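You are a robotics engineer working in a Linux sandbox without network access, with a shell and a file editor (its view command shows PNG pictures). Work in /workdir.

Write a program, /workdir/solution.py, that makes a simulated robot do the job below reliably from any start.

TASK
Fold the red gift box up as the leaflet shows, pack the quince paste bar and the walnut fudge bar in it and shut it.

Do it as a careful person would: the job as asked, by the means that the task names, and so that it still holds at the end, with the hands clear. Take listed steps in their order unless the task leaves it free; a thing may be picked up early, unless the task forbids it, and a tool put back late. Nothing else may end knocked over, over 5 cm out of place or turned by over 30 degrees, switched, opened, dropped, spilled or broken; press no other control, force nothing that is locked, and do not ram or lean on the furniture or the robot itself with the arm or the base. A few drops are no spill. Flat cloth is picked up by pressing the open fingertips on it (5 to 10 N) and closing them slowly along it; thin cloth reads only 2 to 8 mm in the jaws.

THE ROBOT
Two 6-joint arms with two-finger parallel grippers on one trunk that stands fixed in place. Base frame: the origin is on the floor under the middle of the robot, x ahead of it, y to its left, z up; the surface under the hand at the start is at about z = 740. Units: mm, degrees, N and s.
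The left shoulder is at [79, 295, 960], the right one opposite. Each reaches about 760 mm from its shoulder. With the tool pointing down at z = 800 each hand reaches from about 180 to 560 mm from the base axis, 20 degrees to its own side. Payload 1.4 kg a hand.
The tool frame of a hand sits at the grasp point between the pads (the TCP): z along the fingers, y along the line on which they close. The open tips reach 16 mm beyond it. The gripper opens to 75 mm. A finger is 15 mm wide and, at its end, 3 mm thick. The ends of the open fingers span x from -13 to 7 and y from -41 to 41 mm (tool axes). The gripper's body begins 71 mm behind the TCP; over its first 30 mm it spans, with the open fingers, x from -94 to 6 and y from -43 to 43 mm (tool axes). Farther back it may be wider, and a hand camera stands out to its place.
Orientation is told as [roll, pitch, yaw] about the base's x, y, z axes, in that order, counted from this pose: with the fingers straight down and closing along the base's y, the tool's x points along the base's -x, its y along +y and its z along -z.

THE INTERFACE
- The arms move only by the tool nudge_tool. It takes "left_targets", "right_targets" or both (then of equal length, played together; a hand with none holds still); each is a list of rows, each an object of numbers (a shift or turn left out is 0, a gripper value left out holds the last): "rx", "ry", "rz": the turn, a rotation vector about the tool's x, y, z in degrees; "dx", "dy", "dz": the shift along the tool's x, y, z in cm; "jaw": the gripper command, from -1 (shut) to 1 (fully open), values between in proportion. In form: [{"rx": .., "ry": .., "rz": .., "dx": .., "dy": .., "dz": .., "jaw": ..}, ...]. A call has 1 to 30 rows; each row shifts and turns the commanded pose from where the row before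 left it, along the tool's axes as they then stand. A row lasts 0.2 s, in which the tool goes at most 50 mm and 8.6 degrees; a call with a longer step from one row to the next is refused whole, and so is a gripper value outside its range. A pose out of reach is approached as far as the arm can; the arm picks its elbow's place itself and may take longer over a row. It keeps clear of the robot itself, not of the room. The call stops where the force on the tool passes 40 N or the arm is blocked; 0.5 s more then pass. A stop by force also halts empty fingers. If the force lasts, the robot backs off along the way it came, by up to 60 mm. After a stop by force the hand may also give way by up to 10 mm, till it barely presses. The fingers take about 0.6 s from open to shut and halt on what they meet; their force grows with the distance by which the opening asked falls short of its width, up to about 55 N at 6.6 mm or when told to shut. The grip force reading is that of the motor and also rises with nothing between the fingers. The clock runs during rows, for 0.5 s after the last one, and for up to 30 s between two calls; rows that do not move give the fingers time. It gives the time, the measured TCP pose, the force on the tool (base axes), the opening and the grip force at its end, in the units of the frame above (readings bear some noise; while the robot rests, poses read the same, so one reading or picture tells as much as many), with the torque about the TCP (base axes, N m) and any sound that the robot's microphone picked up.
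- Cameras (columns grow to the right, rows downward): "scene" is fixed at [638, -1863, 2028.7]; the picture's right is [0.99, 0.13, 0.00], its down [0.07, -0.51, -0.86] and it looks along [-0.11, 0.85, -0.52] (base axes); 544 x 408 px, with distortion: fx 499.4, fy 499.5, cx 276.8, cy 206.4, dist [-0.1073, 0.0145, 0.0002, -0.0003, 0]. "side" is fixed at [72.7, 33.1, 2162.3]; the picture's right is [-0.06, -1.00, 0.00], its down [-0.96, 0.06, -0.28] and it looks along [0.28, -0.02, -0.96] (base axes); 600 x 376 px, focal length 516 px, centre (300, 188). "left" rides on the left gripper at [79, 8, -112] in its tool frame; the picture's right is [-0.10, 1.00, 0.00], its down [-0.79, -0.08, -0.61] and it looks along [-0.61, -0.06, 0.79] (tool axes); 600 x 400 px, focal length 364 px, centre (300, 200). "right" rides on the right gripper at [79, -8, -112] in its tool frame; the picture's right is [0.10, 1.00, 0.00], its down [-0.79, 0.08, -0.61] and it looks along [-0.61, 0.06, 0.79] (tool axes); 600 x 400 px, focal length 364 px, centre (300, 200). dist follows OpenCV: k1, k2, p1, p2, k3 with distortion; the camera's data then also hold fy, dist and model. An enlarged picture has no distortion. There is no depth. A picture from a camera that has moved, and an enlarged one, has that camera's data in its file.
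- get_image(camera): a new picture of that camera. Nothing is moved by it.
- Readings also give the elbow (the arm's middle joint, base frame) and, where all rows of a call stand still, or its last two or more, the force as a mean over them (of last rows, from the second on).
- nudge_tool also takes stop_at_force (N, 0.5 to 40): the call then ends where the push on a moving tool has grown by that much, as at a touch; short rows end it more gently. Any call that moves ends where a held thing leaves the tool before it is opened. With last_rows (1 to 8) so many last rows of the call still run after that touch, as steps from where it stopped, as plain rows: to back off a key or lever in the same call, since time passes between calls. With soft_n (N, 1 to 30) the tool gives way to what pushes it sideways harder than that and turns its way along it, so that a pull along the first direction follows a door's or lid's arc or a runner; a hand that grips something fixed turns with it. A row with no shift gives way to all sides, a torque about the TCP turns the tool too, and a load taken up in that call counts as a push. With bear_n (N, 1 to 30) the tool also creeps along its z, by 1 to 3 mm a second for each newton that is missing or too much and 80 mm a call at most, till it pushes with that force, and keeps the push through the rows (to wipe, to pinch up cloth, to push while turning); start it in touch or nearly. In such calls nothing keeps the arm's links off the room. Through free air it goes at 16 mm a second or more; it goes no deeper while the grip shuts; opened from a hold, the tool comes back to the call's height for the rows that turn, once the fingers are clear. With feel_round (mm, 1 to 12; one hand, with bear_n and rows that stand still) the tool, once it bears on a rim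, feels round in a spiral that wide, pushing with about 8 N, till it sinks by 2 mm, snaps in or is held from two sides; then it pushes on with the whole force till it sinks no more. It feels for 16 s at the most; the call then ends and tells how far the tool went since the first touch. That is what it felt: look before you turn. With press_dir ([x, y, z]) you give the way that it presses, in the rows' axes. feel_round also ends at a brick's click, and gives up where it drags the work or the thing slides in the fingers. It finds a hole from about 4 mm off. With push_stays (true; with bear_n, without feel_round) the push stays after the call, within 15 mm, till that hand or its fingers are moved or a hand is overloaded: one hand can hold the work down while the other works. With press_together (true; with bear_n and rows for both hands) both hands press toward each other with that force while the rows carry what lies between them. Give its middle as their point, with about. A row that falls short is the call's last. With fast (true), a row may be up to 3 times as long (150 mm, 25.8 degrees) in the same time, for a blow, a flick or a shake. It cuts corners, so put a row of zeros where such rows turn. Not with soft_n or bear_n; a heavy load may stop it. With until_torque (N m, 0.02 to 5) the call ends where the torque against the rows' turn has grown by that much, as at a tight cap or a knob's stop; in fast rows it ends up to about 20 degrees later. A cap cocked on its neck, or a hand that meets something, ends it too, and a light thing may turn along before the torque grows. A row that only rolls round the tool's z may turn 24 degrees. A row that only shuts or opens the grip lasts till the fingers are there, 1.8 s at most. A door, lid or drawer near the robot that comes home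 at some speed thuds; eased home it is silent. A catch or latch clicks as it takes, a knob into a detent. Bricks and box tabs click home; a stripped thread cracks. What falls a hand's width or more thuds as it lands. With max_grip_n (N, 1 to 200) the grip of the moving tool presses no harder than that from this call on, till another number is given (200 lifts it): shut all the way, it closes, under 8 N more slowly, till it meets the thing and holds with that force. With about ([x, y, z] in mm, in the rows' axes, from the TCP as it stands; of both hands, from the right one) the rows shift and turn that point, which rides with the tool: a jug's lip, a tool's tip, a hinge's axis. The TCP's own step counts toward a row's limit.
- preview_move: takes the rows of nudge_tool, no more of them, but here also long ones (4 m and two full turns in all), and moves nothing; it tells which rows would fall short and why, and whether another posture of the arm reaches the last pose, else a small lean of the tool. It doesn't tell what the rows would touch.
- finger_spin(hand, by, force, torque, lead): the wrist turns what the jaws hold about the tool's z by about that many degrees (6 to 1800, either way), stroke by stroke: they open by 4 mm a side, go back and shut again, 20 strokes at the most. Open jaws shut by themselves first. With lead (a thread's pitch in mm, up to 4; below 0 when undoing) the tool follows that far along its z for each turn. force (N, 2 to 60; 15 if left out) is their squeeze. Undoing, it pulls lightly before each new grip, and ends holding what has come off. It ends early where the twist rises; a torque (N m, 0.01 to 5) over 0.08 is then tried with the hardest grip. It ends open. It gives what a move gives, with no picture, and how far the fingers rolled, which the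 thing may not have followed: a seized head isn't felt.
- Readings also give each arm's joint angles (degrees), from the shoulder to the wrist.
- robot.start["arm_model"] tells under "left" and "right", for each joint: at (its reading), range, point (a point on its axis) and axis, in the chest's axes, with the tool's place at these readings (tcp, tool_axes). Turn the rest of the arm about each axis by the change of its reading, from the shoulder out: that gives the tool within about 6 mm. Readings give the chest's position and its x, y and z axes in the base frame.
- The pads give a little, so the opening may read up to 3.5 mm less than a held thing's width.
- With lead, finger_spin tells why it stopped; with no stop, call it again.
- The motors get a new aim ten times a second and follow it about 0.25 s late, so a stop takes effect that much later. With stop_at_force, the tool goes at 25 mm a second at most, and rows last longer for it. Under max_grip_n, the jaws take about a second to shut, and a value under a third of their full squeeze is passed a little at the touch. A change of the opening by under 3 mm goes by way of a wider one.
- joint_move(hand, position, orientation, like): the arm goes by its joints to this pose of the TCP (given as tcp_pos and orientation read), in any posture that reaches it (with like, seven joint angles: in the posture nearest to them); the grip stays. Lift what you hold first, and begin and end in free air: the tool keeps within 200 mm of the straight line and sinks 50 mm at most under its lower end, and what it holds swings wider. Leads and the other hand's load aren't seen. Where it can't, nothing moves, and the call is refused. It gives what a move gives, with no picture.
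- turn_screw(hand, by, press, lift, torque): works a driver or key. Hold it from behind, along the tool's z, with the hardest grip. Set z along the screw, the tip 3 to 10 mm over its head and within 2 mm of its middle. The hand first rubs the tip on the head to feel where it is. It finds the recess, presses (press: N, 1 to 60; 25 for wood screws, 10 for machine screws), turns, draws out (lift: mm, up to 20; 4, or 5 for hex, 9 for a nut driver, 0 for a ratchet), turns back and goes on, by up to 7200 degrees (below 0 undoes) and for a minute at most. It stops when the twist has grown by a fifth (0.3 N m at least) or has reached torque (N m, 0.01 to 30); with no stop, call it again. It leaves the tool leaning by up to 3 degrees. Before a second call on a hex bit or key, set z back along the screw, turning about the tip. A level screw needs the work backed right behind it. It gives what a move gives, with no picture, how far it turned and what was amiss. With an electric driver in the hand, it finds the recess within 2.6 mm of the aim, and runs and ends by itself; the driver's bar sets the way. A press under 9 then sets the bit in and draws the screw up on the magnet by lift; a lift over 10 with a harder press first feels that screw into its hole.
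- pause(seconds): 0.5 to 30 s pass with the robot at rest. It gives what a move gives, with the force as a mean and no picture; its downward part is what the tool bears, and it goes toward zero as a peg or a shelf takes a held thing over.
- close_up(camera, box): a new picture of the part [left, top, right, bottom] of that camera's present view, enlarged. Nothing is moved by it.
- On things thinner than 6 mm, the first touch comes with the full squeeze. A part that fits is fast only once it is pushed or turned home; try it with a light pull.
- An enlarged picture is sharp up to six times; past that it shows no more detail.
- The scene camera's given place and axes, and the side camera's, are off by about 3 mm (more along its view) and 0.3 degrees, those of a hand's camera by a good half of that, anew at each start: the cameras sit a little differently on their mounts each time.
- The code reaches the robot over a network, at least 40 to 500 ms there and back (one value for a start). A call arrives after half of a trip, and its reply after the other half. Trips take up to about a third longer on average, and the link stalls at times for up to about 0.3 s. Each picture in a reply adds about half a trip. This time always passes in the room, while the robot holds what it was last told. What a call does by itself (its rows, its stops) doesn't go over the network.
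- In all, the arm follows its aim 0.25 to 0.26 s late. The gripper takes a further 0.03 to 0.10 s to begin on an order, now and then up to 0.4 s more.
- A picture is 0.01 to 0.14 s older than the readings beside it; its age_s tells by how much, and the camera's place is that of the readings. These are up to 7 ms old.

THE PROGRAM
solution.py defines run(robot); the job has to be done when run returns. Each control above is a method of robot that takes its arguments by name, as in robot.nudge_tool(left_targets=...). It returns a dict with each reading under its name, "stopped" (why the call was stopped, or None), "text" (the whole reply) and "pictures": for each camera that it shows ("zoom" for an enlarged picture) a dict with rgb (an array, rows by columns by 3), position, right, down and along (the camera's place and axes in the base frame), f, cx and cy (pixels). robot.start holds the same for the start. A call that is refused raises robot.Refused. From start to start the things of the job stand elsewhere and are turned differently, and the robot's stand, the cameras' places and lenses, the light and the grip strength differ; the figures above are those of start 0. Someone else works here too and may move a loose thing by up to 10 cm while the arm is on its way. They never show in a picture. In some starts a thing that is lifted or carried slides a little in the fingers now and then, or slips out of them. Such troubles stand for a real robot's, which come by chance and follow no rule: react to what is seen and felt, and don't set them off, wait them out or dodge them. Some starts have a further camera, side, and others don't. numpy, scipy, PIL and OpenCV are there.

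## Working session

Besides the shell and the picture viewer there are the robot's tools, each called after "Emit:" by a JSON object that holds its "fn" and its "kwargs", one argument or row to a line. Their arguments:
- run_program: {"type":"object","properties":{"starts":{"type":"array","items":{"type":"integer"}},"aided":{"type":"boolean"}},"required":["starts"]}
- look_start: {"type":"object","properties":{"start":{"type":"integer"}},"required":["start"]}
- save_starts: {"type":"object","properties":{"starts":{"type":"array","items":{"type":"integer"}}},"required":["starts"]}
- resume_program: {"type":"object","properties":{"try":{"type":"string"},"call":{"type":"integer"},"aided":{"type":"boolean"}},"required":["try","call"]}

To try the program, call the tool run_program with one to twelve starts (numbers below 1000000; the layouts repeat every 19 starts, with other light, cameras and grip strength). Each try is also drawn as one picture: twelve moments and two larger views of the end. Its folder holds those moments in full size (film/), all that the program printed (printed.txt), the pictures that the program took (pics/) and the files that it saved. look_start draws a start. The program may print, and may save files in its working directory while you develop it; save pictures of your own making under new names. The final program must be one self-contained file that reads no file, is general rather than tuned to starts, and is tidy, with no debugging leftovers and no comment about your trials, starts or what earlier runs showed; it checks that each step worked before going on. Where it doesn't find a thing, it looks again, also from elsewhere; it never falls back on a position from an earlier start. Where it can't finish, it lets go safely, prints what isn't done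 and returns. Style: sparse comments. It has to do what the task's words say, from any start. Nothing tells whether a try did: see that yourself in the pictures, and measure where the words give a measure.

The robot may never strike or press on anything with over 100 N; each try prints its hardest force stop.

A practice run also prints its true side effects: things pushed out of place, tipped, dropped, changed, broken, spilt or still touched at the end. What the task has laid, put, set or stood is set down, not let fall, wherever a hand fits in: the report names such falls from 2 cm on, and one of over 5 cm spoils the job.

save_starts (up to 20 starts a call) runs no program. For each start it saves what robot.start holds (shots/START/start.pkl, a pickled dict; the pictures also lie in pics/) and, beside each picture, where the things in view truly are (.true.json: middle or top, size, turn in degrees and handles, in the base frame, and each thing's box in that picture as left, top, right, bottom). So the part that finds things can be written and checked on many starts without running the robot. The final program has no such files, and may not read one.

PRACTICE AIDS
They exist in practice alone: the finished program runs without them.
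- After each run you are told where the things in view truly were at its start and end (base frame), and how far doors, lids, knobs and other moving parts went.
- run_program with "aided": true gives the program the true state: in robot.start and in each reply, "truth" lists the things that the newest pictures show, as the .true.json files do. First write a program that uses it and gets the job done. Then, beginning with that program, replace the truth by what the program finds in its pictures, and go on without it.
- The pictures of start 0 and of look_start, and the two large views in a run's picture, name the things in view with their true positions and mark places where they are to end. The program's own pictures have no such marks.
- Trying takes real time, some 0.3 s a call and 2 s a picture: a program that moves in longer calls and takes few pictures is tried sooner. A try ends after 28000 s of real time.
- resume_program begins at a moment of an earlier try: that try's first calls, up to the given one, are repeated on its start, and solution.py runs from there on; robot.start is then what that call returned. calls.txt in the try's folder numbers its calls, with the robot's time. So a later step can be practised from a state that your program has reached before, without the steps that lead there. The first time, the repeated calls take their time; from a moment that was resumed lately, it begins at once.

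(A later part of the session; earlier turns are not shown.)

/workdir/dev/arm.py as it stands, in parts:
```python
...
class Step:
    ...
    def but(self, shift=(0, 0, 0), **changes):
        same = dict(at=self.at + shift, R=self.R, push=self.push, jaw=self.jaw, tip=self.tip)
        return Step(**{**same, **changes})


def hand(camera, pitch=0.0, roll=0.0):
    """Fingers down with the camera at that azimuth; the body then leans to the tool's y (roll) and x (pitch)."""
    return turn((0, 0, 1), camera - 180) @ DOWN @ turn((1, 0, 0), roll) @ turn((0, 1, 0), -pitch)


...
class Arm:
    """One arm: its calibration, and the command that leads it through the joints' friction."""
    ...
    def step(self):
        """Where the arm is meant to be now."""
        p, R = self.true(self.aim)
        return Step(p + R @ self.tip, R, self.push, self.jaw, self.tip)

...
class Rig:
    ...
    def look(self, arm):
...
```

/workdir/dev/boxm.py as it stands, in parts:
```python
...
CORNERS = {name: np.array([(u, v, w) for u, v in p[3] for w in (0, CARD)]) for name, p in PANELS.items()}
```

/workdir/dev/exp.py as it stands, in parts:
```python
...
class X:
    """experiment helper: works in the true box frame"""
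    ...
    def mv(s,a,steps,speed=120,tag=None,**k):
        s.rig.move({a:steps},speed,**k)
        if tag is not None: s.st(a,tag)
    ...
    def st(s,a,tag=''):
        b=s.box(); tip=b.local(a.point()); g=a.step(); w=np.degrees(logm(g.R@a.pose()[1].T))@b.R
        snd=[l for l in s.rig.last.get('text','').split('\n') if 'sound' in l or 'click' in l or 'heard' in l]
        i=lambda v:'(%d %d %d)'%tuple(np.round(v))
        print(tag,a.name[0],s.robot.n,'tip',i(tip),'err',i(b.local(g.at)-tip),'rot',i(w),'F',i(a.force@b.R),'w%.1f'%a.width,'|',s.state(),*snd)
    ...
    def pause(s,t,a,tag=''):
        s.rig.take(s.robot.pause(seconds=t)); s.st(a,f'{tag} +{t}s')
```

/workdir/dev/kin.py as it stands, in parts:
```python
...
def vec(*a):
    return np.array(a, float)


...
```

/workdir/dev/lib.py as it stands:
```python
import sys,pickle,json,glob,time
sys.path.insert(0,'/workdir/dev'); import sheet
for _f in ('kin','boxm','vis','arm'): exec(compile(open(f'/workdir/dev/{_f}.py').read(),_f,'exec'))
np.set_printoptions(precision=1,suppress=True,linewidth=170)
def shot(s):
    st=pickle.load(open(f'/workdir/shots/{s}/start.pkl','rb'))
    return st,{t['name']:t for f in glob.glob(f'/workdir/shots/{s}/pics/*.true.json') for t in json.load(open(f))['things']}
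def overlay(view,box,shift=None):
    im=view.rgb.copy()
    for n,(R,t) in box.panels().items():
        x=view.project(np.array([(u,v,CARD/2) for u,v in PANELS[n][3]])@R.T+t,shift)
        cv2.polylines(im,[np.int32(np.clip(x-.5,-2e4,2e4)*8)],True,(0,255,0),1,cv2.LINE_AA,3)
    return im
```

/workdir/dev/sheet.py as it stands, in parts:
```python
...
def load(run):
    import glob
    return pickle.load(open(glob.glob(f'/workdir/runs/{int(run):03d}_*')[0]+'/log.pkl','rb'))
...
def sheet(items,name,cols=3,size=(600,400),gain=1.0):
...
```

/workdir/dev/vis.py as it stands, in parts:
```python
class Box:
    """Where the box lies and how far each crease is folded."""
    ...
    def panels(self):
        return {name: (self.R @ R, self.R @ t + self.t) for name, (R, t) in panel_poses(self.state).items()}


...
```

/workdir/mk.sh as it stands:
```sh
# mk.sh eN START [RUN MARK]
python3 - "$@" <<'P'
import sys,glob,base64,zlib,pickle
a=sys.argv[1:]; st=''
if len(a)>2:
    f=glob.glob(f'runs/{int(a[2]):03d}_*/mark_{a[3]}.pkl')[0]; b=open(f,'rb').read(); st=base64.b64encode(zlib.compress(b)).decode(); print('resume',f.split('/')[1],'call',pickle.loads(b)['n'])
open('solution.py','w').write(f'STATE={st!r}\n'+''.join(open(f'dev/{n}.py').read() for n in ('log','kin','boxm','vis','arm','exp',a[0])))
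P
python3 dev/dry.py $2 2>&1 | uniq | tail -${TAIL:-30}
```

Emit:
{"fn": "resume_program", "kwargs": {
  "try": "020_start12",
  "call": 80,
  "aided": true
}}

```text
start 12: the program ran to its end; ended at 198 s after 19 calls; force stops 0; side effects: gift box is still touched; gift box left inner is still touched; picture: runs/025_start12/film.png
truly, at the start (base frame, mm): red gift box middle [442.0, 135.0, 741.0], turned -96.0 degrees; quince paste bar middle [611.0, 311.0, 749.0], turned 65.0 degrees; red gift box inside top [446.0, 135.0, 743.0], turned -96.0 degrees; walnut fudge bar middle [532.0, -299.0, 749.0], turned 38.0 degrees; red gift box left inner wall middle [463.0, 326.0, 741.0], turned to 0.0 degrees (shut 90.0, open 0.0); red gift box left front ear middle [369.0, 253.0, 741.0], turned to -0.0 degrees (shut 90.0, open 0.0); red gift box left wall top middle [459.0, 291.0, 741.0], turned to 0.0 degrees (shut 90.0, open 0.0); red gift box left outer wall middle [455.0, 255.0, 741.0], turned to -0.0 degrees (shut 90.0, open 0.0)
truly, at the end (base frame, mm): red gift box middle [443.0, 105.0, 741.0], turned -94.0 degrees; quince paste bar middle [611.0, 311.0, 749.0], turned 65.0 degrees; red gift box inside top [447.0, 105.0, 743.0], turned -94.0 degrees; walnut fudge bar middle [532.0, -299.0, 749.0], turned 38.0 degrees; red gift box left inner wall middle [452.0, 226.0, 838.0], turned to 1.5 degrees (shut 90.0, open 0.0); red gift box left wall top middle [452.0, 222.0, 803.0], turned to 18.7 degrees (shut 90.0, open 0.0); red gift box left outer wall middle [451.0, 207.0, 771.0], turned to 63.7 degrees (shut 90.0, open 0.0); red gift box right outer wall middle [434.0, -16.0, 742.0], turned to 0.0 degrees (shut 90.0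, open 0.0); red gift box front wall middle [357.0, 111.0, 742.0], turned to 0.1 degrees (shut 90.0, open 0.0); red gift box back wall middle [530.0, 98.0, 741.0], turned to 0.0 degrees (shut 90.0, open 0.0); red gift box right front ear middle [350.0, 3.0, 742.0], turned to 0.0 degrees (shut 90.0, open 0.0); red gift box right back ear middle [520.0, -10.0, 742.0], turned to 0.0 degrees (shut 90.0, open 0.0); red gift box right wall top middle [432.0, -52.0, 742.0], turned to -0.0 degrees (shut 90.0, open 0.0); red gift box left front ear middle [366.0, 220.0, 742.0], turned to -0.0 degrees (shut 90.0, open 0.0); red gift box left back ear middle [536.0, 207.0, 742.0], turned to 0.0 degrees (shut 90.0, open 0.0); red gift box right inner wall middle [429.0, -87.0, 742.0], turned to -0.0 degrees (shut 90.0, open 0.0)
truly, parts that move: red gift box left inner wall turns from 90 (shut) to 0 (open) degrees: 0 at the start, -0.4 to 14.8 on the way, 1.5 at the end; red gift box left front ear turns from 90 (shut) to 0 (open) degrees: -0 at the start, -0 to -0 on the way, -0 at the end; red gift box left wall top turns from 90 (shut) to 0 (open) degrees: 0 at the start, -0.1 to 39.8 on the way, 18.7 at the end; red gift box left outer wall turns from 90 (shut) to 0 (open) degrees: -0 at the start, -0 to 119.7 on the way, 63.7 at the end; red gift box back wall turns from 90 (shut) to 0 (open) degrees: -0 at the start, -0 to -0 on the way, 0 at the end; red gift box right outer wall turns from 90 (shut) to 0 (open) degrees: 0 at the start, 0 to 0 on the way, 0 at the end; red gift box front wall turns from 90 (shut) to 0 (open) degrees: 0.1 at the start, 0.1 to 0.1 on the way, 0.1 at the end; red gift box right back ear turns from 90 (shut) to 0 (open) degrees: 0 at the start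, 0 to 0 on the way, 0 at the end
   look topL=15 box 443,104,741 -94 0
press r 84 tip (26 -3 -5) err (-1 3 4) rot (0 0 -1) F (4 -3 21) w0.2 | topL=15 box 443,104,741 -94 0
under l 85 tip (-213 -1 2) err (0 1 6) rot (0 0 0) F (-2 3 -1) w0.1 | topL=15 box 443,104,741 -94 0
up l 86 tip (-177 2 51) err (3 -2 0) rot (-1 0 -1) F (-4 3 -1) w0.1 | innerL=11 topL=38 outerL=10 box 443,104,741 -94 0
50 l 87 tip (-150 5 75) err (0 -5 -1) rot (-1 1 0) F (-4 5 0) w0.1 | innerL=10 topL=39 outerL=33 box 443,104,741 -94 0
   released l 88 tip (-183 7 22) err (2 -7 -1) rot (-2 0 0) F (2 -3 2) w0.1 | innerL=4 topL=24 outerL=15 box 443,104,741 -94 0
70 l 89 tip (-115 2 92) err (-6 -2 -1) rot (-1 2 0) F (-3 4 -1) w0.1 | innerL=5 topL=28 outerL=63 box 443,104,741 -94 0
   released l 90 tip (-181 5 23) err (0 -5 -2) rot (-1 0 0) F (2 -3 1) w0.1 | innerL=1 topL=18 outerL=28 box 443,104,741 -94 0
90 l 91 tip (-82 1 95) err (-6 -1 2) rot (0 2 0) F (-3 5 0) w0.1 | innerL=2 topL=24 outerL=86 box 443,104,741 -94 0
   released l 92 tip (-166 -3 56) err (0 3 0) rot (1 0 0) F (3 -4 0) w0.1 | innerL=1 topL=18 outerL=40 box 443,104,741 -94 0
110 l 93 tip (-52 -1 88) err (-4 1 3) rot (0 1 0) F (-2 3 -1) w0.1 | innerL=2 topL=23 outerL=105 box 443,104,741 -94 0
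 +8s l 94 tip (-51 -1 88) err (-4 1 3) rot (0 1 0) F (-1 3 -1) w0.1 | innerL=2 topL=23 outerL=105 box 443,104,741 -94 0
   look innerL=2 topL=23 outerL=105 box 443,104,741 -94 0
   released l 96 tip (-144 -1 79) err (2 1 0) rot (0 0 0) F (1 -2 0) w0.1 | innerL=2 topL=19 outerL=60 box 443,105,741 -94 0
125 l 97 tip (-30 0 77) err (-2 1 2) rot (0 1 0) F (-1 0 3) w0.1 | innerL=2 topL=21 outerL=120 box 443,105,741 -94 0
   released l 98 tip (-120 -1 89) err (1 1 1) rot (1 0 0) F (2 -3 0) w0.1 | innerL=2 topL=19 outerL=64 box 443,105,741 -94 0
 +15s l 99 tip (-121 0 90) err (1 0 1) rot (0 0 0) F (2 -3 2) w0.1 | innerL=2 topL=19 outerL=64 box 443,105,741 -94 0
 r 99 tip (26 -3 -5) err (0 3 4) rot (0 -1 -1) F (5 -3 20) w0.2 | innerL=2 topL=19 outerL=64 box 443,105,741 -94 0
real time 116.5 calls 99
```

```bash
cd /workdir; cat > dev/e12.py <<'P'
def go(robot):
    x=X(robot); L,R=x.L,x.R; rig=x.rig
    x.look((-100,0,0),170)
    F=x.F(1); T=(7,0,16.5); H=hand(0,40,0)
    x.mv(R,[R.step().but((0,0,70))]); x.go(R,F((75,0,50),H,jaw=-1,tip=T))
    x.mv(R,[F((75,0,2),H,tip=T),F((75,0,-1),H,(0,0,-15),tip=T)],60,'press')
    F=x.F(-1); T=(0,3,16)
    def arc(r,th,tan=0,**k):
        t=np.radians(th); e=vec(np.cos(t),0,np.sin(t)); n=vec(-np.sin(t),0,np.cos(t))
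        return F(vec(88.3,0,1.3)+r*e-1.3*n,hand(-90,15,-45),tan*n,tip=T,**k)
    x.mv(L,[arc(160,25,jaw=-1),arc(150,2),arc(125,3)],80,'under')
    x.mv(L,[arc(118,10,1),arc(110,20,2),arc(100,30,2),arc(85,50,2),arc(58,62,2)],60,'up')
    th0=62
    for top,hold in ((90,0),(90,0),(90,5),(90,15),(90,30),(125,0),(125,10),(125,30),(150,0),(150,15),(172,0)):
        x.mv(L,[arc(55,th,3) for th in np.linspace(th0,top,5)[1:]],90,top)
        if hold: x.pause(hold,L)
        th0=top*.3
        x.mv(L,[arc(55+max(0,70-th)*.8,th) for th in np.linspace(top,th0,5)[1:]],120,'   released')
    x.pause(30,L); x.st(R)
P
sh mk.sh e12 12 20 set
```

```text
resume 020_start12 call 80
sim time 196.59999999999943
```

Emit:
{"fn": "resume_program", "kwargs": {
  "try": "020_start12",
  "call": 80,
  "aided": true
}}

```text
start 12: the program crashed; ended at 148 s after 5 calls; force stops 1, the hardest at 40 N; side effects: gift box is still touched; picture: runs/026_start12/film.png
truly, at the start (base frame, mm): red gift box middle [442.0, 135.0, 741.0], turned -96.0 degrees; quince paste bar middle [611.0, 311.0, 749.0], turned 65.0 degrees; red gift box inside top [446.0, 135.0, 743.0], turned -96.0 degrees; walnut fudge bar middle [532.0, -299.0, 749.0], turned 38.0 degrees; red gift box left inner wall middle [463.0, 326.0, 741.0], turned to 0.0 degrees (shut 90.0, open 0.0); red gift box left front ear middle [369.0, 253.0, 741.0], turned to -0.0 degrees (shut 90.0, open 0.0); red gift box left wall top middle [459.0, 291.0, 741.0], turned to 0.0 degrees (shut 90.0, open 0.0); red gift box left outer wall middle [455.0, 255.0, 741.0], turned to -0.0 degrees (shut 90.0, open 0.0)
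truly, at the end (base frame, mm): red gift box middle [443.0, 104.0, 741.0], turned -94.0 degrees; quince paste bar middle [611.0, 311.0, 749.0], turned 65.0 degrees; red gift box inside top [447.0, 104.0, 743.0], turned -94.0 degrees; walnut fudge bar middle [532.0, -299.0, 749.0], turned 38.0 degrees; red gift box right outer wall middle [433.0, -16.0, 742.0], turned to 0.0 degrees (shut 90.0, open 0.0); red gift box left inner wall middle [457.0, 294.0, 754.0], turned to 1.3 degrees (shut 90.0, open 0.0); red gift box right wall top middle [431.0, -52.0, 742.0], turned to -0.0 degrees (shut 90.0, open 0.0); red gift box left wall top middle [455.0, 261.0, 743.0], turned to 16.9 degrees (shut 90.0, open 0.0); red gift box right front ear middle [350.0, 2.0, 742.0], turned to 0.0 degrees (shut 90.0, open 0.0); red gift box right back ear middle [519.0, -11.0, 742.0], turned to 0.0 degrees (shut 90.0, open 0.0); red gift box right inner wall middle [428.0, -87.0, 742.0], turned to -0.0 degrees (shut 90.0, open 0.0); red gift box left outer wall middle [452.0, 225.0, 742.0], turned to 0.1 degrees (shut 90.0, open 0.0); red gift box front wall middle [357.0, 111.0, 742.0], turned to 0.1 degrees (shut 90.0, open 0.0); red gift box back wall middle [529.0, 98.0, 741.0], turned to 0.0 degrees (shut 90.0, open 0.0); red gift box left front ear middle [366.0, 219.0, 742.0], turned to -0.0 degrees (shut 90.0, open 0.0); red gift box left back ear middle [536.0, 206.0, 742.0], turned to 0.0 degrees (shut 90.0, open 0.0)
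truly, parts that move: red gift box left inner wall turns from 90 (shut) to 0 (open) degrees: 0 at the start, -0.4 to 1.3 on the way, 1.3 at the end; red gift box left front ear turns from 90 (shut) to 0 (open) degrees: -0 at the start, -0 to -0 on the way, -0 at the end; red gift box left wall top turns from 90 (shut) to 0 (open) degrees: 0 at the start, 0 to 16.9 on the way, 16.9 at the end; red gift box left outer wall turns from 90 (shut) to 0 (open) degrees: -0 at the start, -0 to 0.2 on the way, 0.1 at the end; red gift box front wall turns from 90 (shut) to 0 (open) degrees: 0.1 at the start, 0.1 to 0.1 on the way, 0.1 at the end; red gift box right outer wall turns from 90 (shut) to 0 (open) degrees: 0 at the start, 0 to 0 on the way, 0 at the end; red gift box back wall turns from 90 (shut) to 0 (open) degrees: 0 at the start, 0 to 0 on the way, 0 at the end; red gift box right front ear turns from 90 (shut) to 0 (open) degrees: 0 at the start, 0 to 0 on the way, 0 at the end
   look topL=15 box 443,104,741 -94 0
press r 84 tip (76 -3 -5) err (-1 3 4) rot (0 0 0) F (4 -3 21) w0.2 | topL=15 box 443,104,741 -94 0
real time 21.9 calls 85
Traceback (most recent call last):
  File "solution.py", line 619, in run
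    try: go(robot)
         ~~^^^^^^^
  File "solution.py", line 692, in go
    x.mv(L,[arc(160,25,jaw=-1),arc(150,2),arc(125,3)],80,'under')
    ~~~~^^^^^^^^^^^^^^^^^^^^^^^^^^^^^^^^^^^^^^^^^^^^^^^^^^^^^^^^^
  File "solution.py", line 665, in mv
    s.rig.move({a:steps},speed,**k)
    ~~~~~~~~~~^^^^^^^^^^^^^^^^^^^^^
  File "solution.py", line 514, in move
    return self.play(rows, **options)
           ~~~~~~~~~^^^^^^^^^^^^^^^^^
  File "solution.py", line 480, in play
    raise Failed(reply['stopped'])
<run_path>.Failed: stopped in row 13 (left hand): the force on the tool passed its limit at 40 N (the readings are from after the stop); the commanded pose is now the measured one
```

```bash
cd /workdir; python3 - <<'P'
import sys; sys.path.insert(0,'dev'); import sheet
l=sheet.load(26); print(l[-1][2]['text'][:900]); 
for r in l[-1][1]['left_targets']: print({k:round(v,1) for k,v in r.items()})
P
```

```text
time_s: 147.7
left_tcp_pos: [458.6, 340.3, 756.9]
left_orientation: [-46.9, -12.1, 6.2]
left_wrist_force: [-3.4, -2.7, 1.9]
left_wrist_torque: [-0.06, -0.06, 0.03]
left_width: 0.1
left_grip_force: 0.1
left_joint angles: [-21.9, 57.2, 0.0, 83.7, 44.3, 42.1, -23.3]
left_elbow: [282.2, 392.0, 1102.7]
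right_tcp_pos: [432.5, 24.0, 760.9]
right_orientation: [3.5, -42.4, 82.4]
right_wrist_force: [-0.7, -1.3, 4.2]
right_wrist_torque: [-0.04, -0.04, -0.03]
right_width: 0.2
right_grip_force: 44.7
right_joint angles: [33.2, 47.6, 0.0, 95.5, 8.9, 56.7, -42.0]
right_elbow: [234.9, -181.5, 1138.1]
left joints allow a turn about the tool's z of: [90.0, -150.0]
chest position: [-0.0, 0.0, 960.0]
chest axes: [[1.0, 0.0, 0.0001], [0.0, 1.0, 0.0001], [-0.0001, -0.0001, 1.0]]
stops so far: 1, the hardest at 40 N
stopped in row 13 (left hand): the force on the tool passed its limit at 40 N (the readings are 
{'dx': -0.7, 'dy': 0.2, 'dz': -0.4, 'rx': 6.2, 'ry': -5.6, 'rz': 1.2, 'jaw': 0.7}
{'dx': 0.0, 'dy': 1.1, 'dz': -0.1, 'rx': 7.3, 'ry': -4.2, 'rz': -0.4, 'jaw': 0.3}
{'dx': 0.8, 'dy': 1.4, 'dz': 0.9, 'rx': 6.4, 'ry': -1.4, 'rz': -1.8, 'jaw': 0.0}
{'dx': 0.1, 'dy': 0.9, 'dz': -0.4, 'rx': 5.5, 'ry': -2.8, 'rz': -0.8, 'jaw': -0.3}
{'dx': -0.3, 'dy': 0.4, 'dz': -1.2, 'rx': 5.6, 'ry': -2.6, 'rz': -1.1, 'jaw': -0.7}
{'dx': 0.1, 'dy': 0.8, 'dz': -0.5, 'rx': 5.5, 'ry': -2.8, 'rz': -1.0, 'jaw': -1.0}
{'dx': 0.6, 'dy': 2.9, 'dz': 1.5, 'rx': -3.9, 'ry': 0.3, 'rz': 0.4, 'jaw': -1.0}
{'dx': 0.6, 'dy': 1.2, 'dz': 1.0, 'rx': 0.0, 'ry': 0.2, 'rz': -0.2, 'jaw': -1.0}
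{'dx': 0.3, 'dy': 1.2, 'dz': 0.9, 'rx': -0.1, 'ry': -0.0, 'rz': 0.0, 'jaw': -1.0}
{'dx': -0.3, 'dy': 1.2, 'dz': 0.7, 'rx': -0.4, 'ry': -0.6, 'rz': 0.8, 'jaw': -1.0}
{'dx': -0.4, 'dy': -2.6, 'dz': 0.5, 'rx': 0.1, 'ry': -0.5, 'rz': -1.3, 'jaw': -1.0}
{'dx': 0.2, 'dy': -1.0, 'dz': 0.8, 'rx': 0.1, 'ry': 0.0, 'rz': -0.0, 'jaw': -1.0}
{'dx': 0.4, 'dy': -0.1, 'dz': -0.2, 'rx': 0.3, 'ry': 1.0, 'rz': -0.0, 'jaw': -1.0}
```

View /workdir/runs/026_start12/film.png

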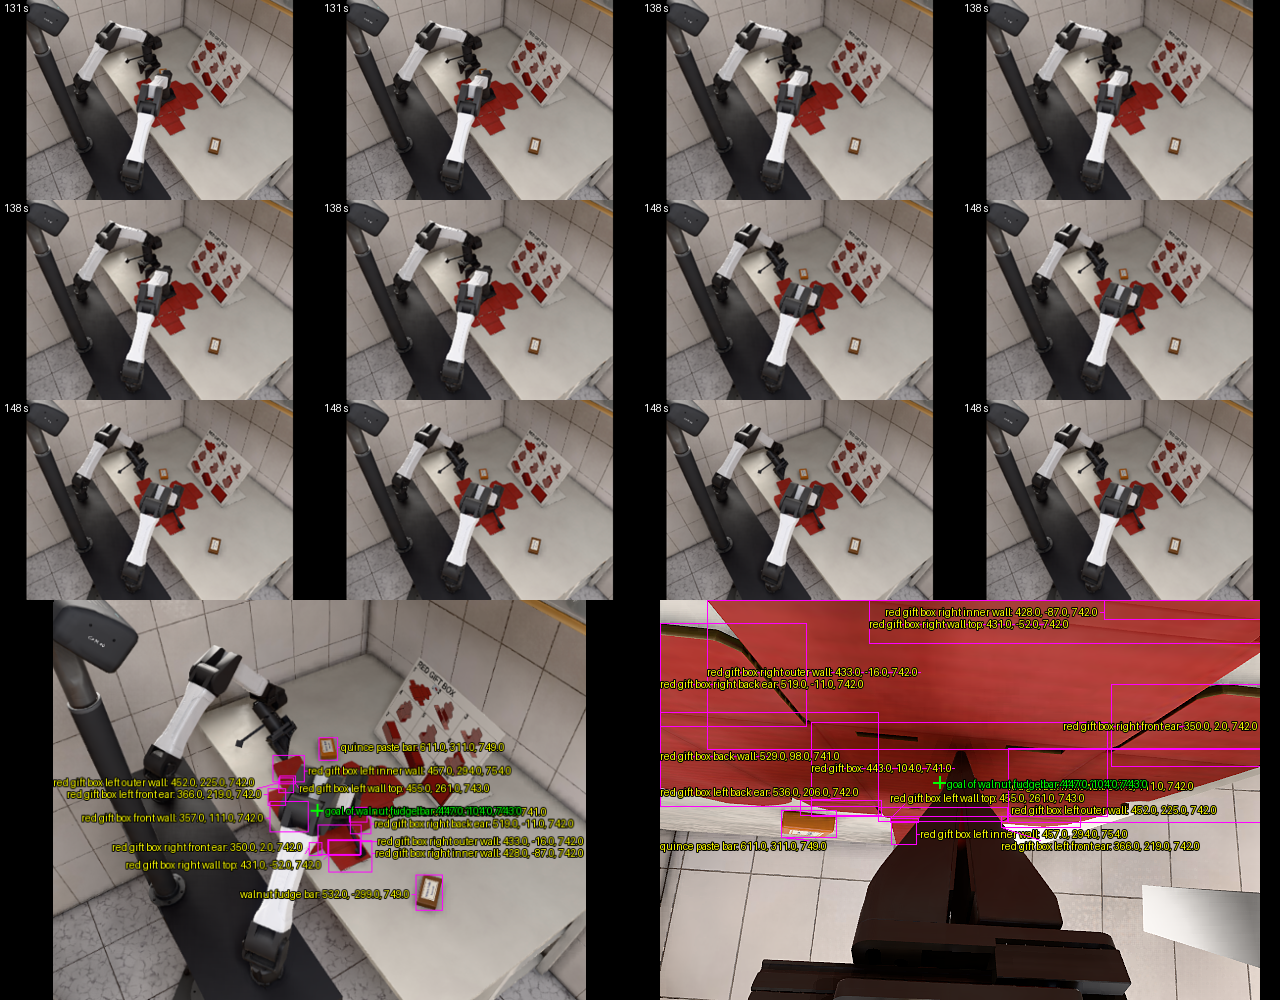

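```bash
cd /workdir; sed -i "s/x.mv(L,\[arc(160,25,jaw=-1),arc(150,2),arc(125,3)\],80,'under')/x.mv(L,[arc(160,25,jaw=-1),arc(150,9),arc(150,3,speed=40)],80); x.mv(L,[arc(125,4)],40,'under')/" dev/e12.py; sh mk.sh e12 12 20 set
```

```text
resume 020_start12 call 80
sim time 198.09999999999945
```

Emit:
{"fn": "resume_program", "kwargs": {
  "try": "020_start12",
  "call": 80,
  "aided": true
}}

```text
start 12: the program ran to its end; ended at 338 s after 36 calls; force stops 0; side effects: gift box is still touched; picture: runs/027_start12/film.png
truly, at the start (base frame, mm): red gift box middle [442.0, 135.0, 741.0], turned -96.0 degrees; quince paste bar middle [611.0, 311.0, 749.0], turned 65.0 degrees; red gift box inside top [446.0, 135.0, 743.0], turned -96.0 degrees; walnut fudge bar middle [532.0, -299.0, 749.0], turned 38.0 degrees; red gift box left inner wall middle [463.0, 326.0, 741.0], turned to 0.0 degrees (shut 90.0, open 0.0); red gift box left front ear middle [369.0, 253.0, 741.0], turned to -0.0 degrees (shut 90.0, open 0.0); red gift box left wall top middle [459.0, 291.0, 741.0], turned to 0.0 degrees (shut 90.0, open 0.0); red gift box left outer wall middle [455.0, 255.0, 741.0], turned to -0.0 degrees (shut 90.0, open 0.0)
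truly, at the end (base frame, mm): red gift box middle [445.0, 106.0, 741.0], turned -94.0 degrees; quince paste bar middle [611.0, 311.0, 749.0], turned 65.0 degrees; red gift box inside top [449.0, 106.0, 743.0], turned -94.0 degrees; walnut fudge bar middle [532.0, -299.0, 749.0], turned 38.0 degrees; red gift box right outer wall middle [436.0, -15.0, 742.0], turned to 0.1 degrees (shut 90.0, open 0.0); red gift box left wall top middle [451.0, 200.0, 810.0], turned to 16.1 degrees (shut 90.0, open 0.0); red gift box left outer wall middle [451.0, 197.0, 774.0], turned to 84.5 degrees (shut 90.0, open 0.0); red gift box left inner wall middle [450.0, 193.0, 844.0], turned to 0.7 degrees (shut 90.0, open 0.0); red gift box right wall top middle [434.0, -51.0, 742.0], turned to -0.0 degrees (shut 90.0, open 0.0); red gift box right front ear middle [352.0, 3.0, 742.0], turned to 0.0 degrees (shut 90.0, open 0.0); red gift box right back ear middle [522.0, -8.0, 742.0], turned to 0.1 degrees (shut 90.0, open 0.0); red gift box left front ear middle [367.0, 220.0, 742.0], turned to 0.0 degrees (shut 90.0, open 0.0); red gift box right inner wall middle [432.0, -86.0, 742.0], turned to -0.0 degrees (shut 90.0, open 0.0); red gift box left back ear middle [537.0, 209.0, 742.0], turned to 0.0 degrees (shut 90.0, open 0.0); red gift box front wall middle [359.0, 112.0, 742.0], turned to 0.0 degrees (shut 90.0, open 0.0); red gift box back wall middle [531.0, 100.0, 741.0], turned to 0.0 degrees (shut 90.0, open 0.0)
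truly, parts that move: red gift box left inner wall turns from 90 (shut) to 0 (open) degrees: 0 at the start, -0.4 to 1.4 on the way, 0.7 at the end; red gift box left front ear turns from 90 (shut) to 0 (open) degrees: -0 at the start, -0 to -0 on the way, 0 at the end; red gift box left wall top turns from 90 (shut) to 0 (open) degrees: 0 at the start, 0 to 21.6 on the way, 16.1 at the end; red gift box left outer wall turns from 90 (shut) to 0 (open) degrees: -0 at the start, -0 to 142.4 on the way, 84.5 at the end; red gift box front wall turns from 90 (shut) to 0 (open) degrees: 0.1 at the start, 0 to 0.1 on the way, 0 at the end; red gift box right outer wall turns from 90 (shut) to 0 (open) degrees: 0 at the start, 0 to 0.1 on the way, 0.1 at the end; red gift box back wall turns from 90 (shut) to 0 (open) degrees: 0 at the start, 0 to 0 on the way, 0 at the end; red gift box right front ear turns from 90 (shut) to 0 (open) degrees: 0 at the start, 0 to 0 on the way, 0 at the end
=55 box 443,105,741 -94 0
90 l 98 tip (-82 -1 55) err (-7 1 1) rot (0 2 1) F (-3 4 -2) w0.1 | innerL=1 topL=17 outerL=97 box 443,105,741 -94 0
 +30s l 99 tip (-81 -2 55) err (-8 2 1) rot (0 2 1) F (-2 3 -2) w0.1 | innerL=1 topL=16 outerL=98 box 443,105,741 -94 0
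   released l 100 tip (-168 -2 41) err (1 2 0) rot (0 0 1) F (2 -4 2) w0.1 | innerL=1 topL=16 outerL=55 box 443,105,741 -94 0
125 l 101 tip (-56 -1 43) err (-1 1 4) rot (0 0 0) F (-4 1 2) w0.1 | innerL=1 topL=16 outerL=128 box 443,105,741 -94 0
   released l 102 tip (-154 -3 48) err (1 3 1) rot (1 0 0) F (3 -3 1) w0.1 | innerL=1 topL=16 outerL=63 box 443,105,741 -94 0
125 l 103 tip (-55 -3 41) err (-2 3 6) rot (0 0 0) F (-2 1 2) w0.1 | innerL=1 topL=16 outerL=129 box 443,105,741 -94 0
 +10s l 104 tip (-54 -4 40) err (-2 3 7) rot (0 0 0) F (-1 1 1) w0.1 | innerL=1 topL=16 outerL=131 box 444,105,741 -94 0
   released l 105 tip (-152 -2 48) err (0 1 1) rot (0 0 0) F (3 -3 0) w0.1 | innerL=1 topL=16 outerL=76 box 444,105,741 -94 0
125 l 106 tip (-54 -4 40) err (-2 3 7) rot (0 0 0) F (-1 0 2) w0.1 | innerL=1 topL=16 outerL=131 box 444,105,741 -94 0
 +30s l 107 tip (-52 -5 39) err (-4 4 9) rot (0 0 0) F (-1 2 2) w0.1 | innerL=1 topL=16 outerL=133 box 444,106,741 -94 0
   released l 108 tip (-154 -3 49) err (3 2 0) rot (1 0 0) F (2 -4 2) w0.1 | innerL=1 topL=16 outerL=79 box 444,106,741 -94 0
150 l 109 tip (-45 -3 34) err (5 2 -4) rot (1 1 -1) F (-8 -2 11) w0.1 | innerL=1 topL=16 outerL=142 box 444,106,741 -94 0
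   released l 110 tip (-142 -3 54) err (2 2 -1) rot (0 0 0) F (3 -4 2) w0.1 | innerL=1 topL=16 outerL=81 box 444,106,741 -94 0
150 l 111 tip (-46 -4 33) err (7 3 -3) rot (1 0 -1) F (-8 -2 10) w0.1 | innerL=1 topL=16 outerL=141 box 444,106,741 -94 0
 +15s l 112 tip (-46 -4 33) err (7 3 -3) rot (1 0 -1) F (-6 -2 10) w0.1 | innerL=1 topL=16 outerL=142 box 444,106,741 -94 0
   released l 113 tip (-141 -2 54) err (1 1 0) rot (0 0 0) F (1 -3 1) w0.1 | innerL=1 topL=16 outerL=84 box 444,106,741 -94 0
172 l 114 tip (-45 -3 31) err (13 2 -20) rot (2 2 -2) F (-14 -7 20) w0.1 | innerL=1 topL=16 outerL=142 box 444,106,741 -94 0
   released l 115 tip (-132 -1 53) err (1 0 2) rot (0 0 0) F (3 -5 2) w0.1 | innerL=1 topL=16 outerL=85 box 444,106,741 -94 0
 +30s l 116 tip (-133 0 54) err (2 -2 1) rot (0 0 0) F (1 -2 2) w0.1 | innerL=1 topL=16 outerL=84 box 445,106,741 -94 0
 r 116 tip (74 -3 -5) err (3 1 4) rot (0 -2 -1) F (4 -2 18) w0.2 | innerL=1 topL=16 outerL=84 box 445,106,741 -94 0
real time 422.8 calls 116
```

```bash
cd /workdir; grep -o '^[^(]*\|outerL=[0-9]*' runs/027_start12/printed.txt | paste - - | head -24
```

```text
   look topL=15 box 443,104,741 -94 0	press r 84 tip 
under l 86 tip 	up l 87 tip 
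outerL=59	90 l 88 tip 
outerL=95	   released l 89 tip 
outerL=45	90 l 90 tip 
outerL=96	   released l 91 tip 
outerL=47	90 l 92 tip 
outerL=96	 +5s l 93 tip 
outerL=96	   released l 94 tip 
outerL=54	90 l 95 tip 
outerL=96	 +15s l 96 tip 
outerL=96	   released l 97 tip 
outerL=55	90 l 98 tip 
outerL=97	 +30s l 99 tip 
outerL=98	   released l 100 tip 
outerL=55	125 l 101 tip 
outerL=128	   released l 102 tip 
outerL=63	125 l 103 tip 
outerL=129	 +10s l 104 tip 
outerL=131	   released l 105 tip 
outerL=76	125 l 106 tip 
outerL=131	 +30s l 107 tip 
outerL=133	   released l 108 tip 
outerL=79	150 l 109 tip 
```

View /workdir/runs/027_start12/film.png

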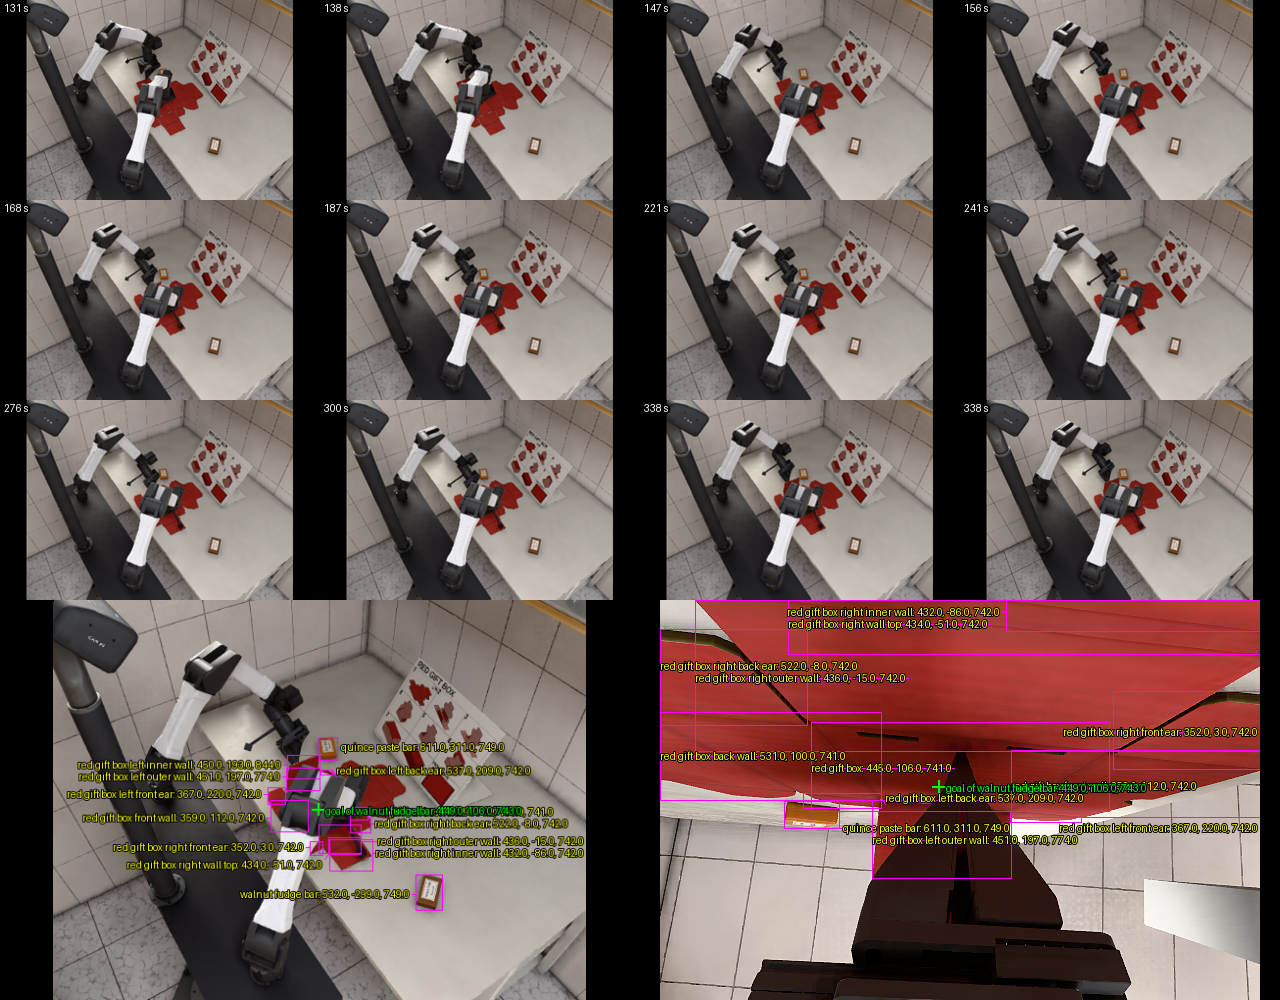

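```bash
cd /workdir
cat > dev/t17.py <<'P'
from lib import *
for s in range(19):
    st,T=shot(s); b=T['red gift box']; q=T['quince paste bar']; w=T['walnut fudge bar']
    box=Box(*b['centre'][:2],b['yaw']); P=np.vstack([CORNERS[n]@R.T+t for n,(R,t) in box.panels().items()])
    print(s,b['centre'][:2],b['yaw'],'x',P[:,0].min().round(),P[:,0].max().round(),'y',P[:,1].min().round(),P[:,1].max().round(),'| Q',q['centre'][:2],q['yaw'],'W',w['centre'][:2],w['yaw'],'gap',q['centre'][1]-w['centre'][1],[k for k in T if 'box' not in k and 'bar' not in k])
print(np.degrees(Arm('left',st).chain.lo),np.degrees(Arm('left',st).chain.hi))
items=[]
for s in range(19): items.append((s,shot(s)[0]['pictures']['side']['rgb'][20:340,40:560]))
sheet.sheet(items,'s',5,(390,240),1.1)
P
python3 dev/t17.py
```

```text
0 [435.0, 115.0] 162.0 x 207.0 663.0 y -171.0 259.0 | Q [457.0, 444.0] -89.0 W [436.0, -278.0] -136.0 gap 722.0 []
1 [463.0, 174.0] -92.0 x 341.0 748.0 y -51.0 399.0 | Q [502.0, 528.0] -118.0 W [557.0, -298.0] 82.0 gap 826.0 []
2 [497.0, 45.0] -157.0 x 272.0 722.0 y -237.0 194.0 | Q [515.0, 239.0] -14.0 W [487.0, -376.0] 42.0 gap 615.0 []
3 [427.0, -131.0] -100.0 x 294.0 715.0 y -360.0 98.0 | Q [458.0, 297.0] 46.0 W [523.0, -435.0] -40.0 gap 732.0 []
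4 [434.0, -36.0] -34.0 x 222.0 656.0 y -201.0 231.0 | Q [452.0, 294.0] -84.0 W [475.0, -403.0] -110.0 gap 697.0 []
5 [426.0, 27.0] -126.0 x 255.0 689.0 y -198.0 236.0 | Q [376.0, 271.0] 133.0 W [431.0, -426.0] 148.0 gap 697.0 []
6 [447.0, 165.0] -122.0 x 287.0 717.0 y -53.0 380.0 | Q [642.0, 391.0] -72.0 W [502.0, -162.0] 150.0 gap 553.0 []
7 [501.0, 67.0] 128.0 x 242.0 677.0 y -160.0 273.0 | Q [561.0, 396.0] -19.0 W [568.0, -261.0] 50.0 gap 657.0 []
8 [459.0, -5.0] 138.0 x 225.0 658.0 y -255.0 181.0 | Q [347.0, 443.0] 88.0 W [284.0, -345.0] 162.0 gap 788.0 []
9 [361.0, 122.0] -64.0 x 209.0 640.0 y -100.0 344.0 | Q [380.0, 521.0] 173.0 W [328.0, -154.0] -80.0 gap 675.0 []
10 [448.0, 83.0] -67.0 x 299.0 730.0 y -142.0 308.0 | Q [451.0, 516.0] -7.0 W [390.0, -251.0] -54.0 gap 767.0 []
11 [420.0, 75.0] -59.0 x 263.0 692.0 y -142.0 292.0 | Q [486.0, 343.0] -61.0 W [338.0, -223.0] 87.0 gap 566.0 []
12 [442.0, 135.0] -96.0 x 314.0 729.0 y -93.0 363.0 | Q [611.0, 311.0] 65.0 W [532.0, -299.0] 38.0 gap 610.0 []
13 [404.0, 202.0] -60.0 x 248.0 677.0 y -16.0 420.0 | Q [453.0, 518.0] 40.0 W [361.0, -182.0] 0.0 gap 700.0 []
14 [474.0, 206.0] -67.0 x 325.0 756.0 y -19.0 431.0 | Q [515.0, 434.0] -116.0 W [407.0, -271.0] 98.0 gap 705.0 []
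15 [425.0, 115.0] -116.0 x 273.0 704.0 y -107.0 337.0 | Q [482.0, 429.0] 139.0 W [601.0, -161.0] 143.0 gap 590.0 []
16 [363.0, -12.0] -96.0 x 235.0 650.0 y -240.0 216.0 | Q [473.0, 336.0] -87.0 W [471.0, -267.0] 3.0 gap 603.0 []
17 [458.0, -45.0] -49.0 x 275.0 710.0 y -246.0 187.0 | Q [435.0, 341.0] -130.0 W [392.0, -300.0] -36.0 gap 641.0 []
18 [345.0, 61.0] -65.0 x 194.0 625.0 y -162.0 284.0 | Q [288.0, 321.0] -3.0 W [330.0, -336.0] 119.0 gap 657.0 []
[-148.  -88.    2.  -88.    2. -118.] [173. 118. 175.  88. 178. 118.]
```

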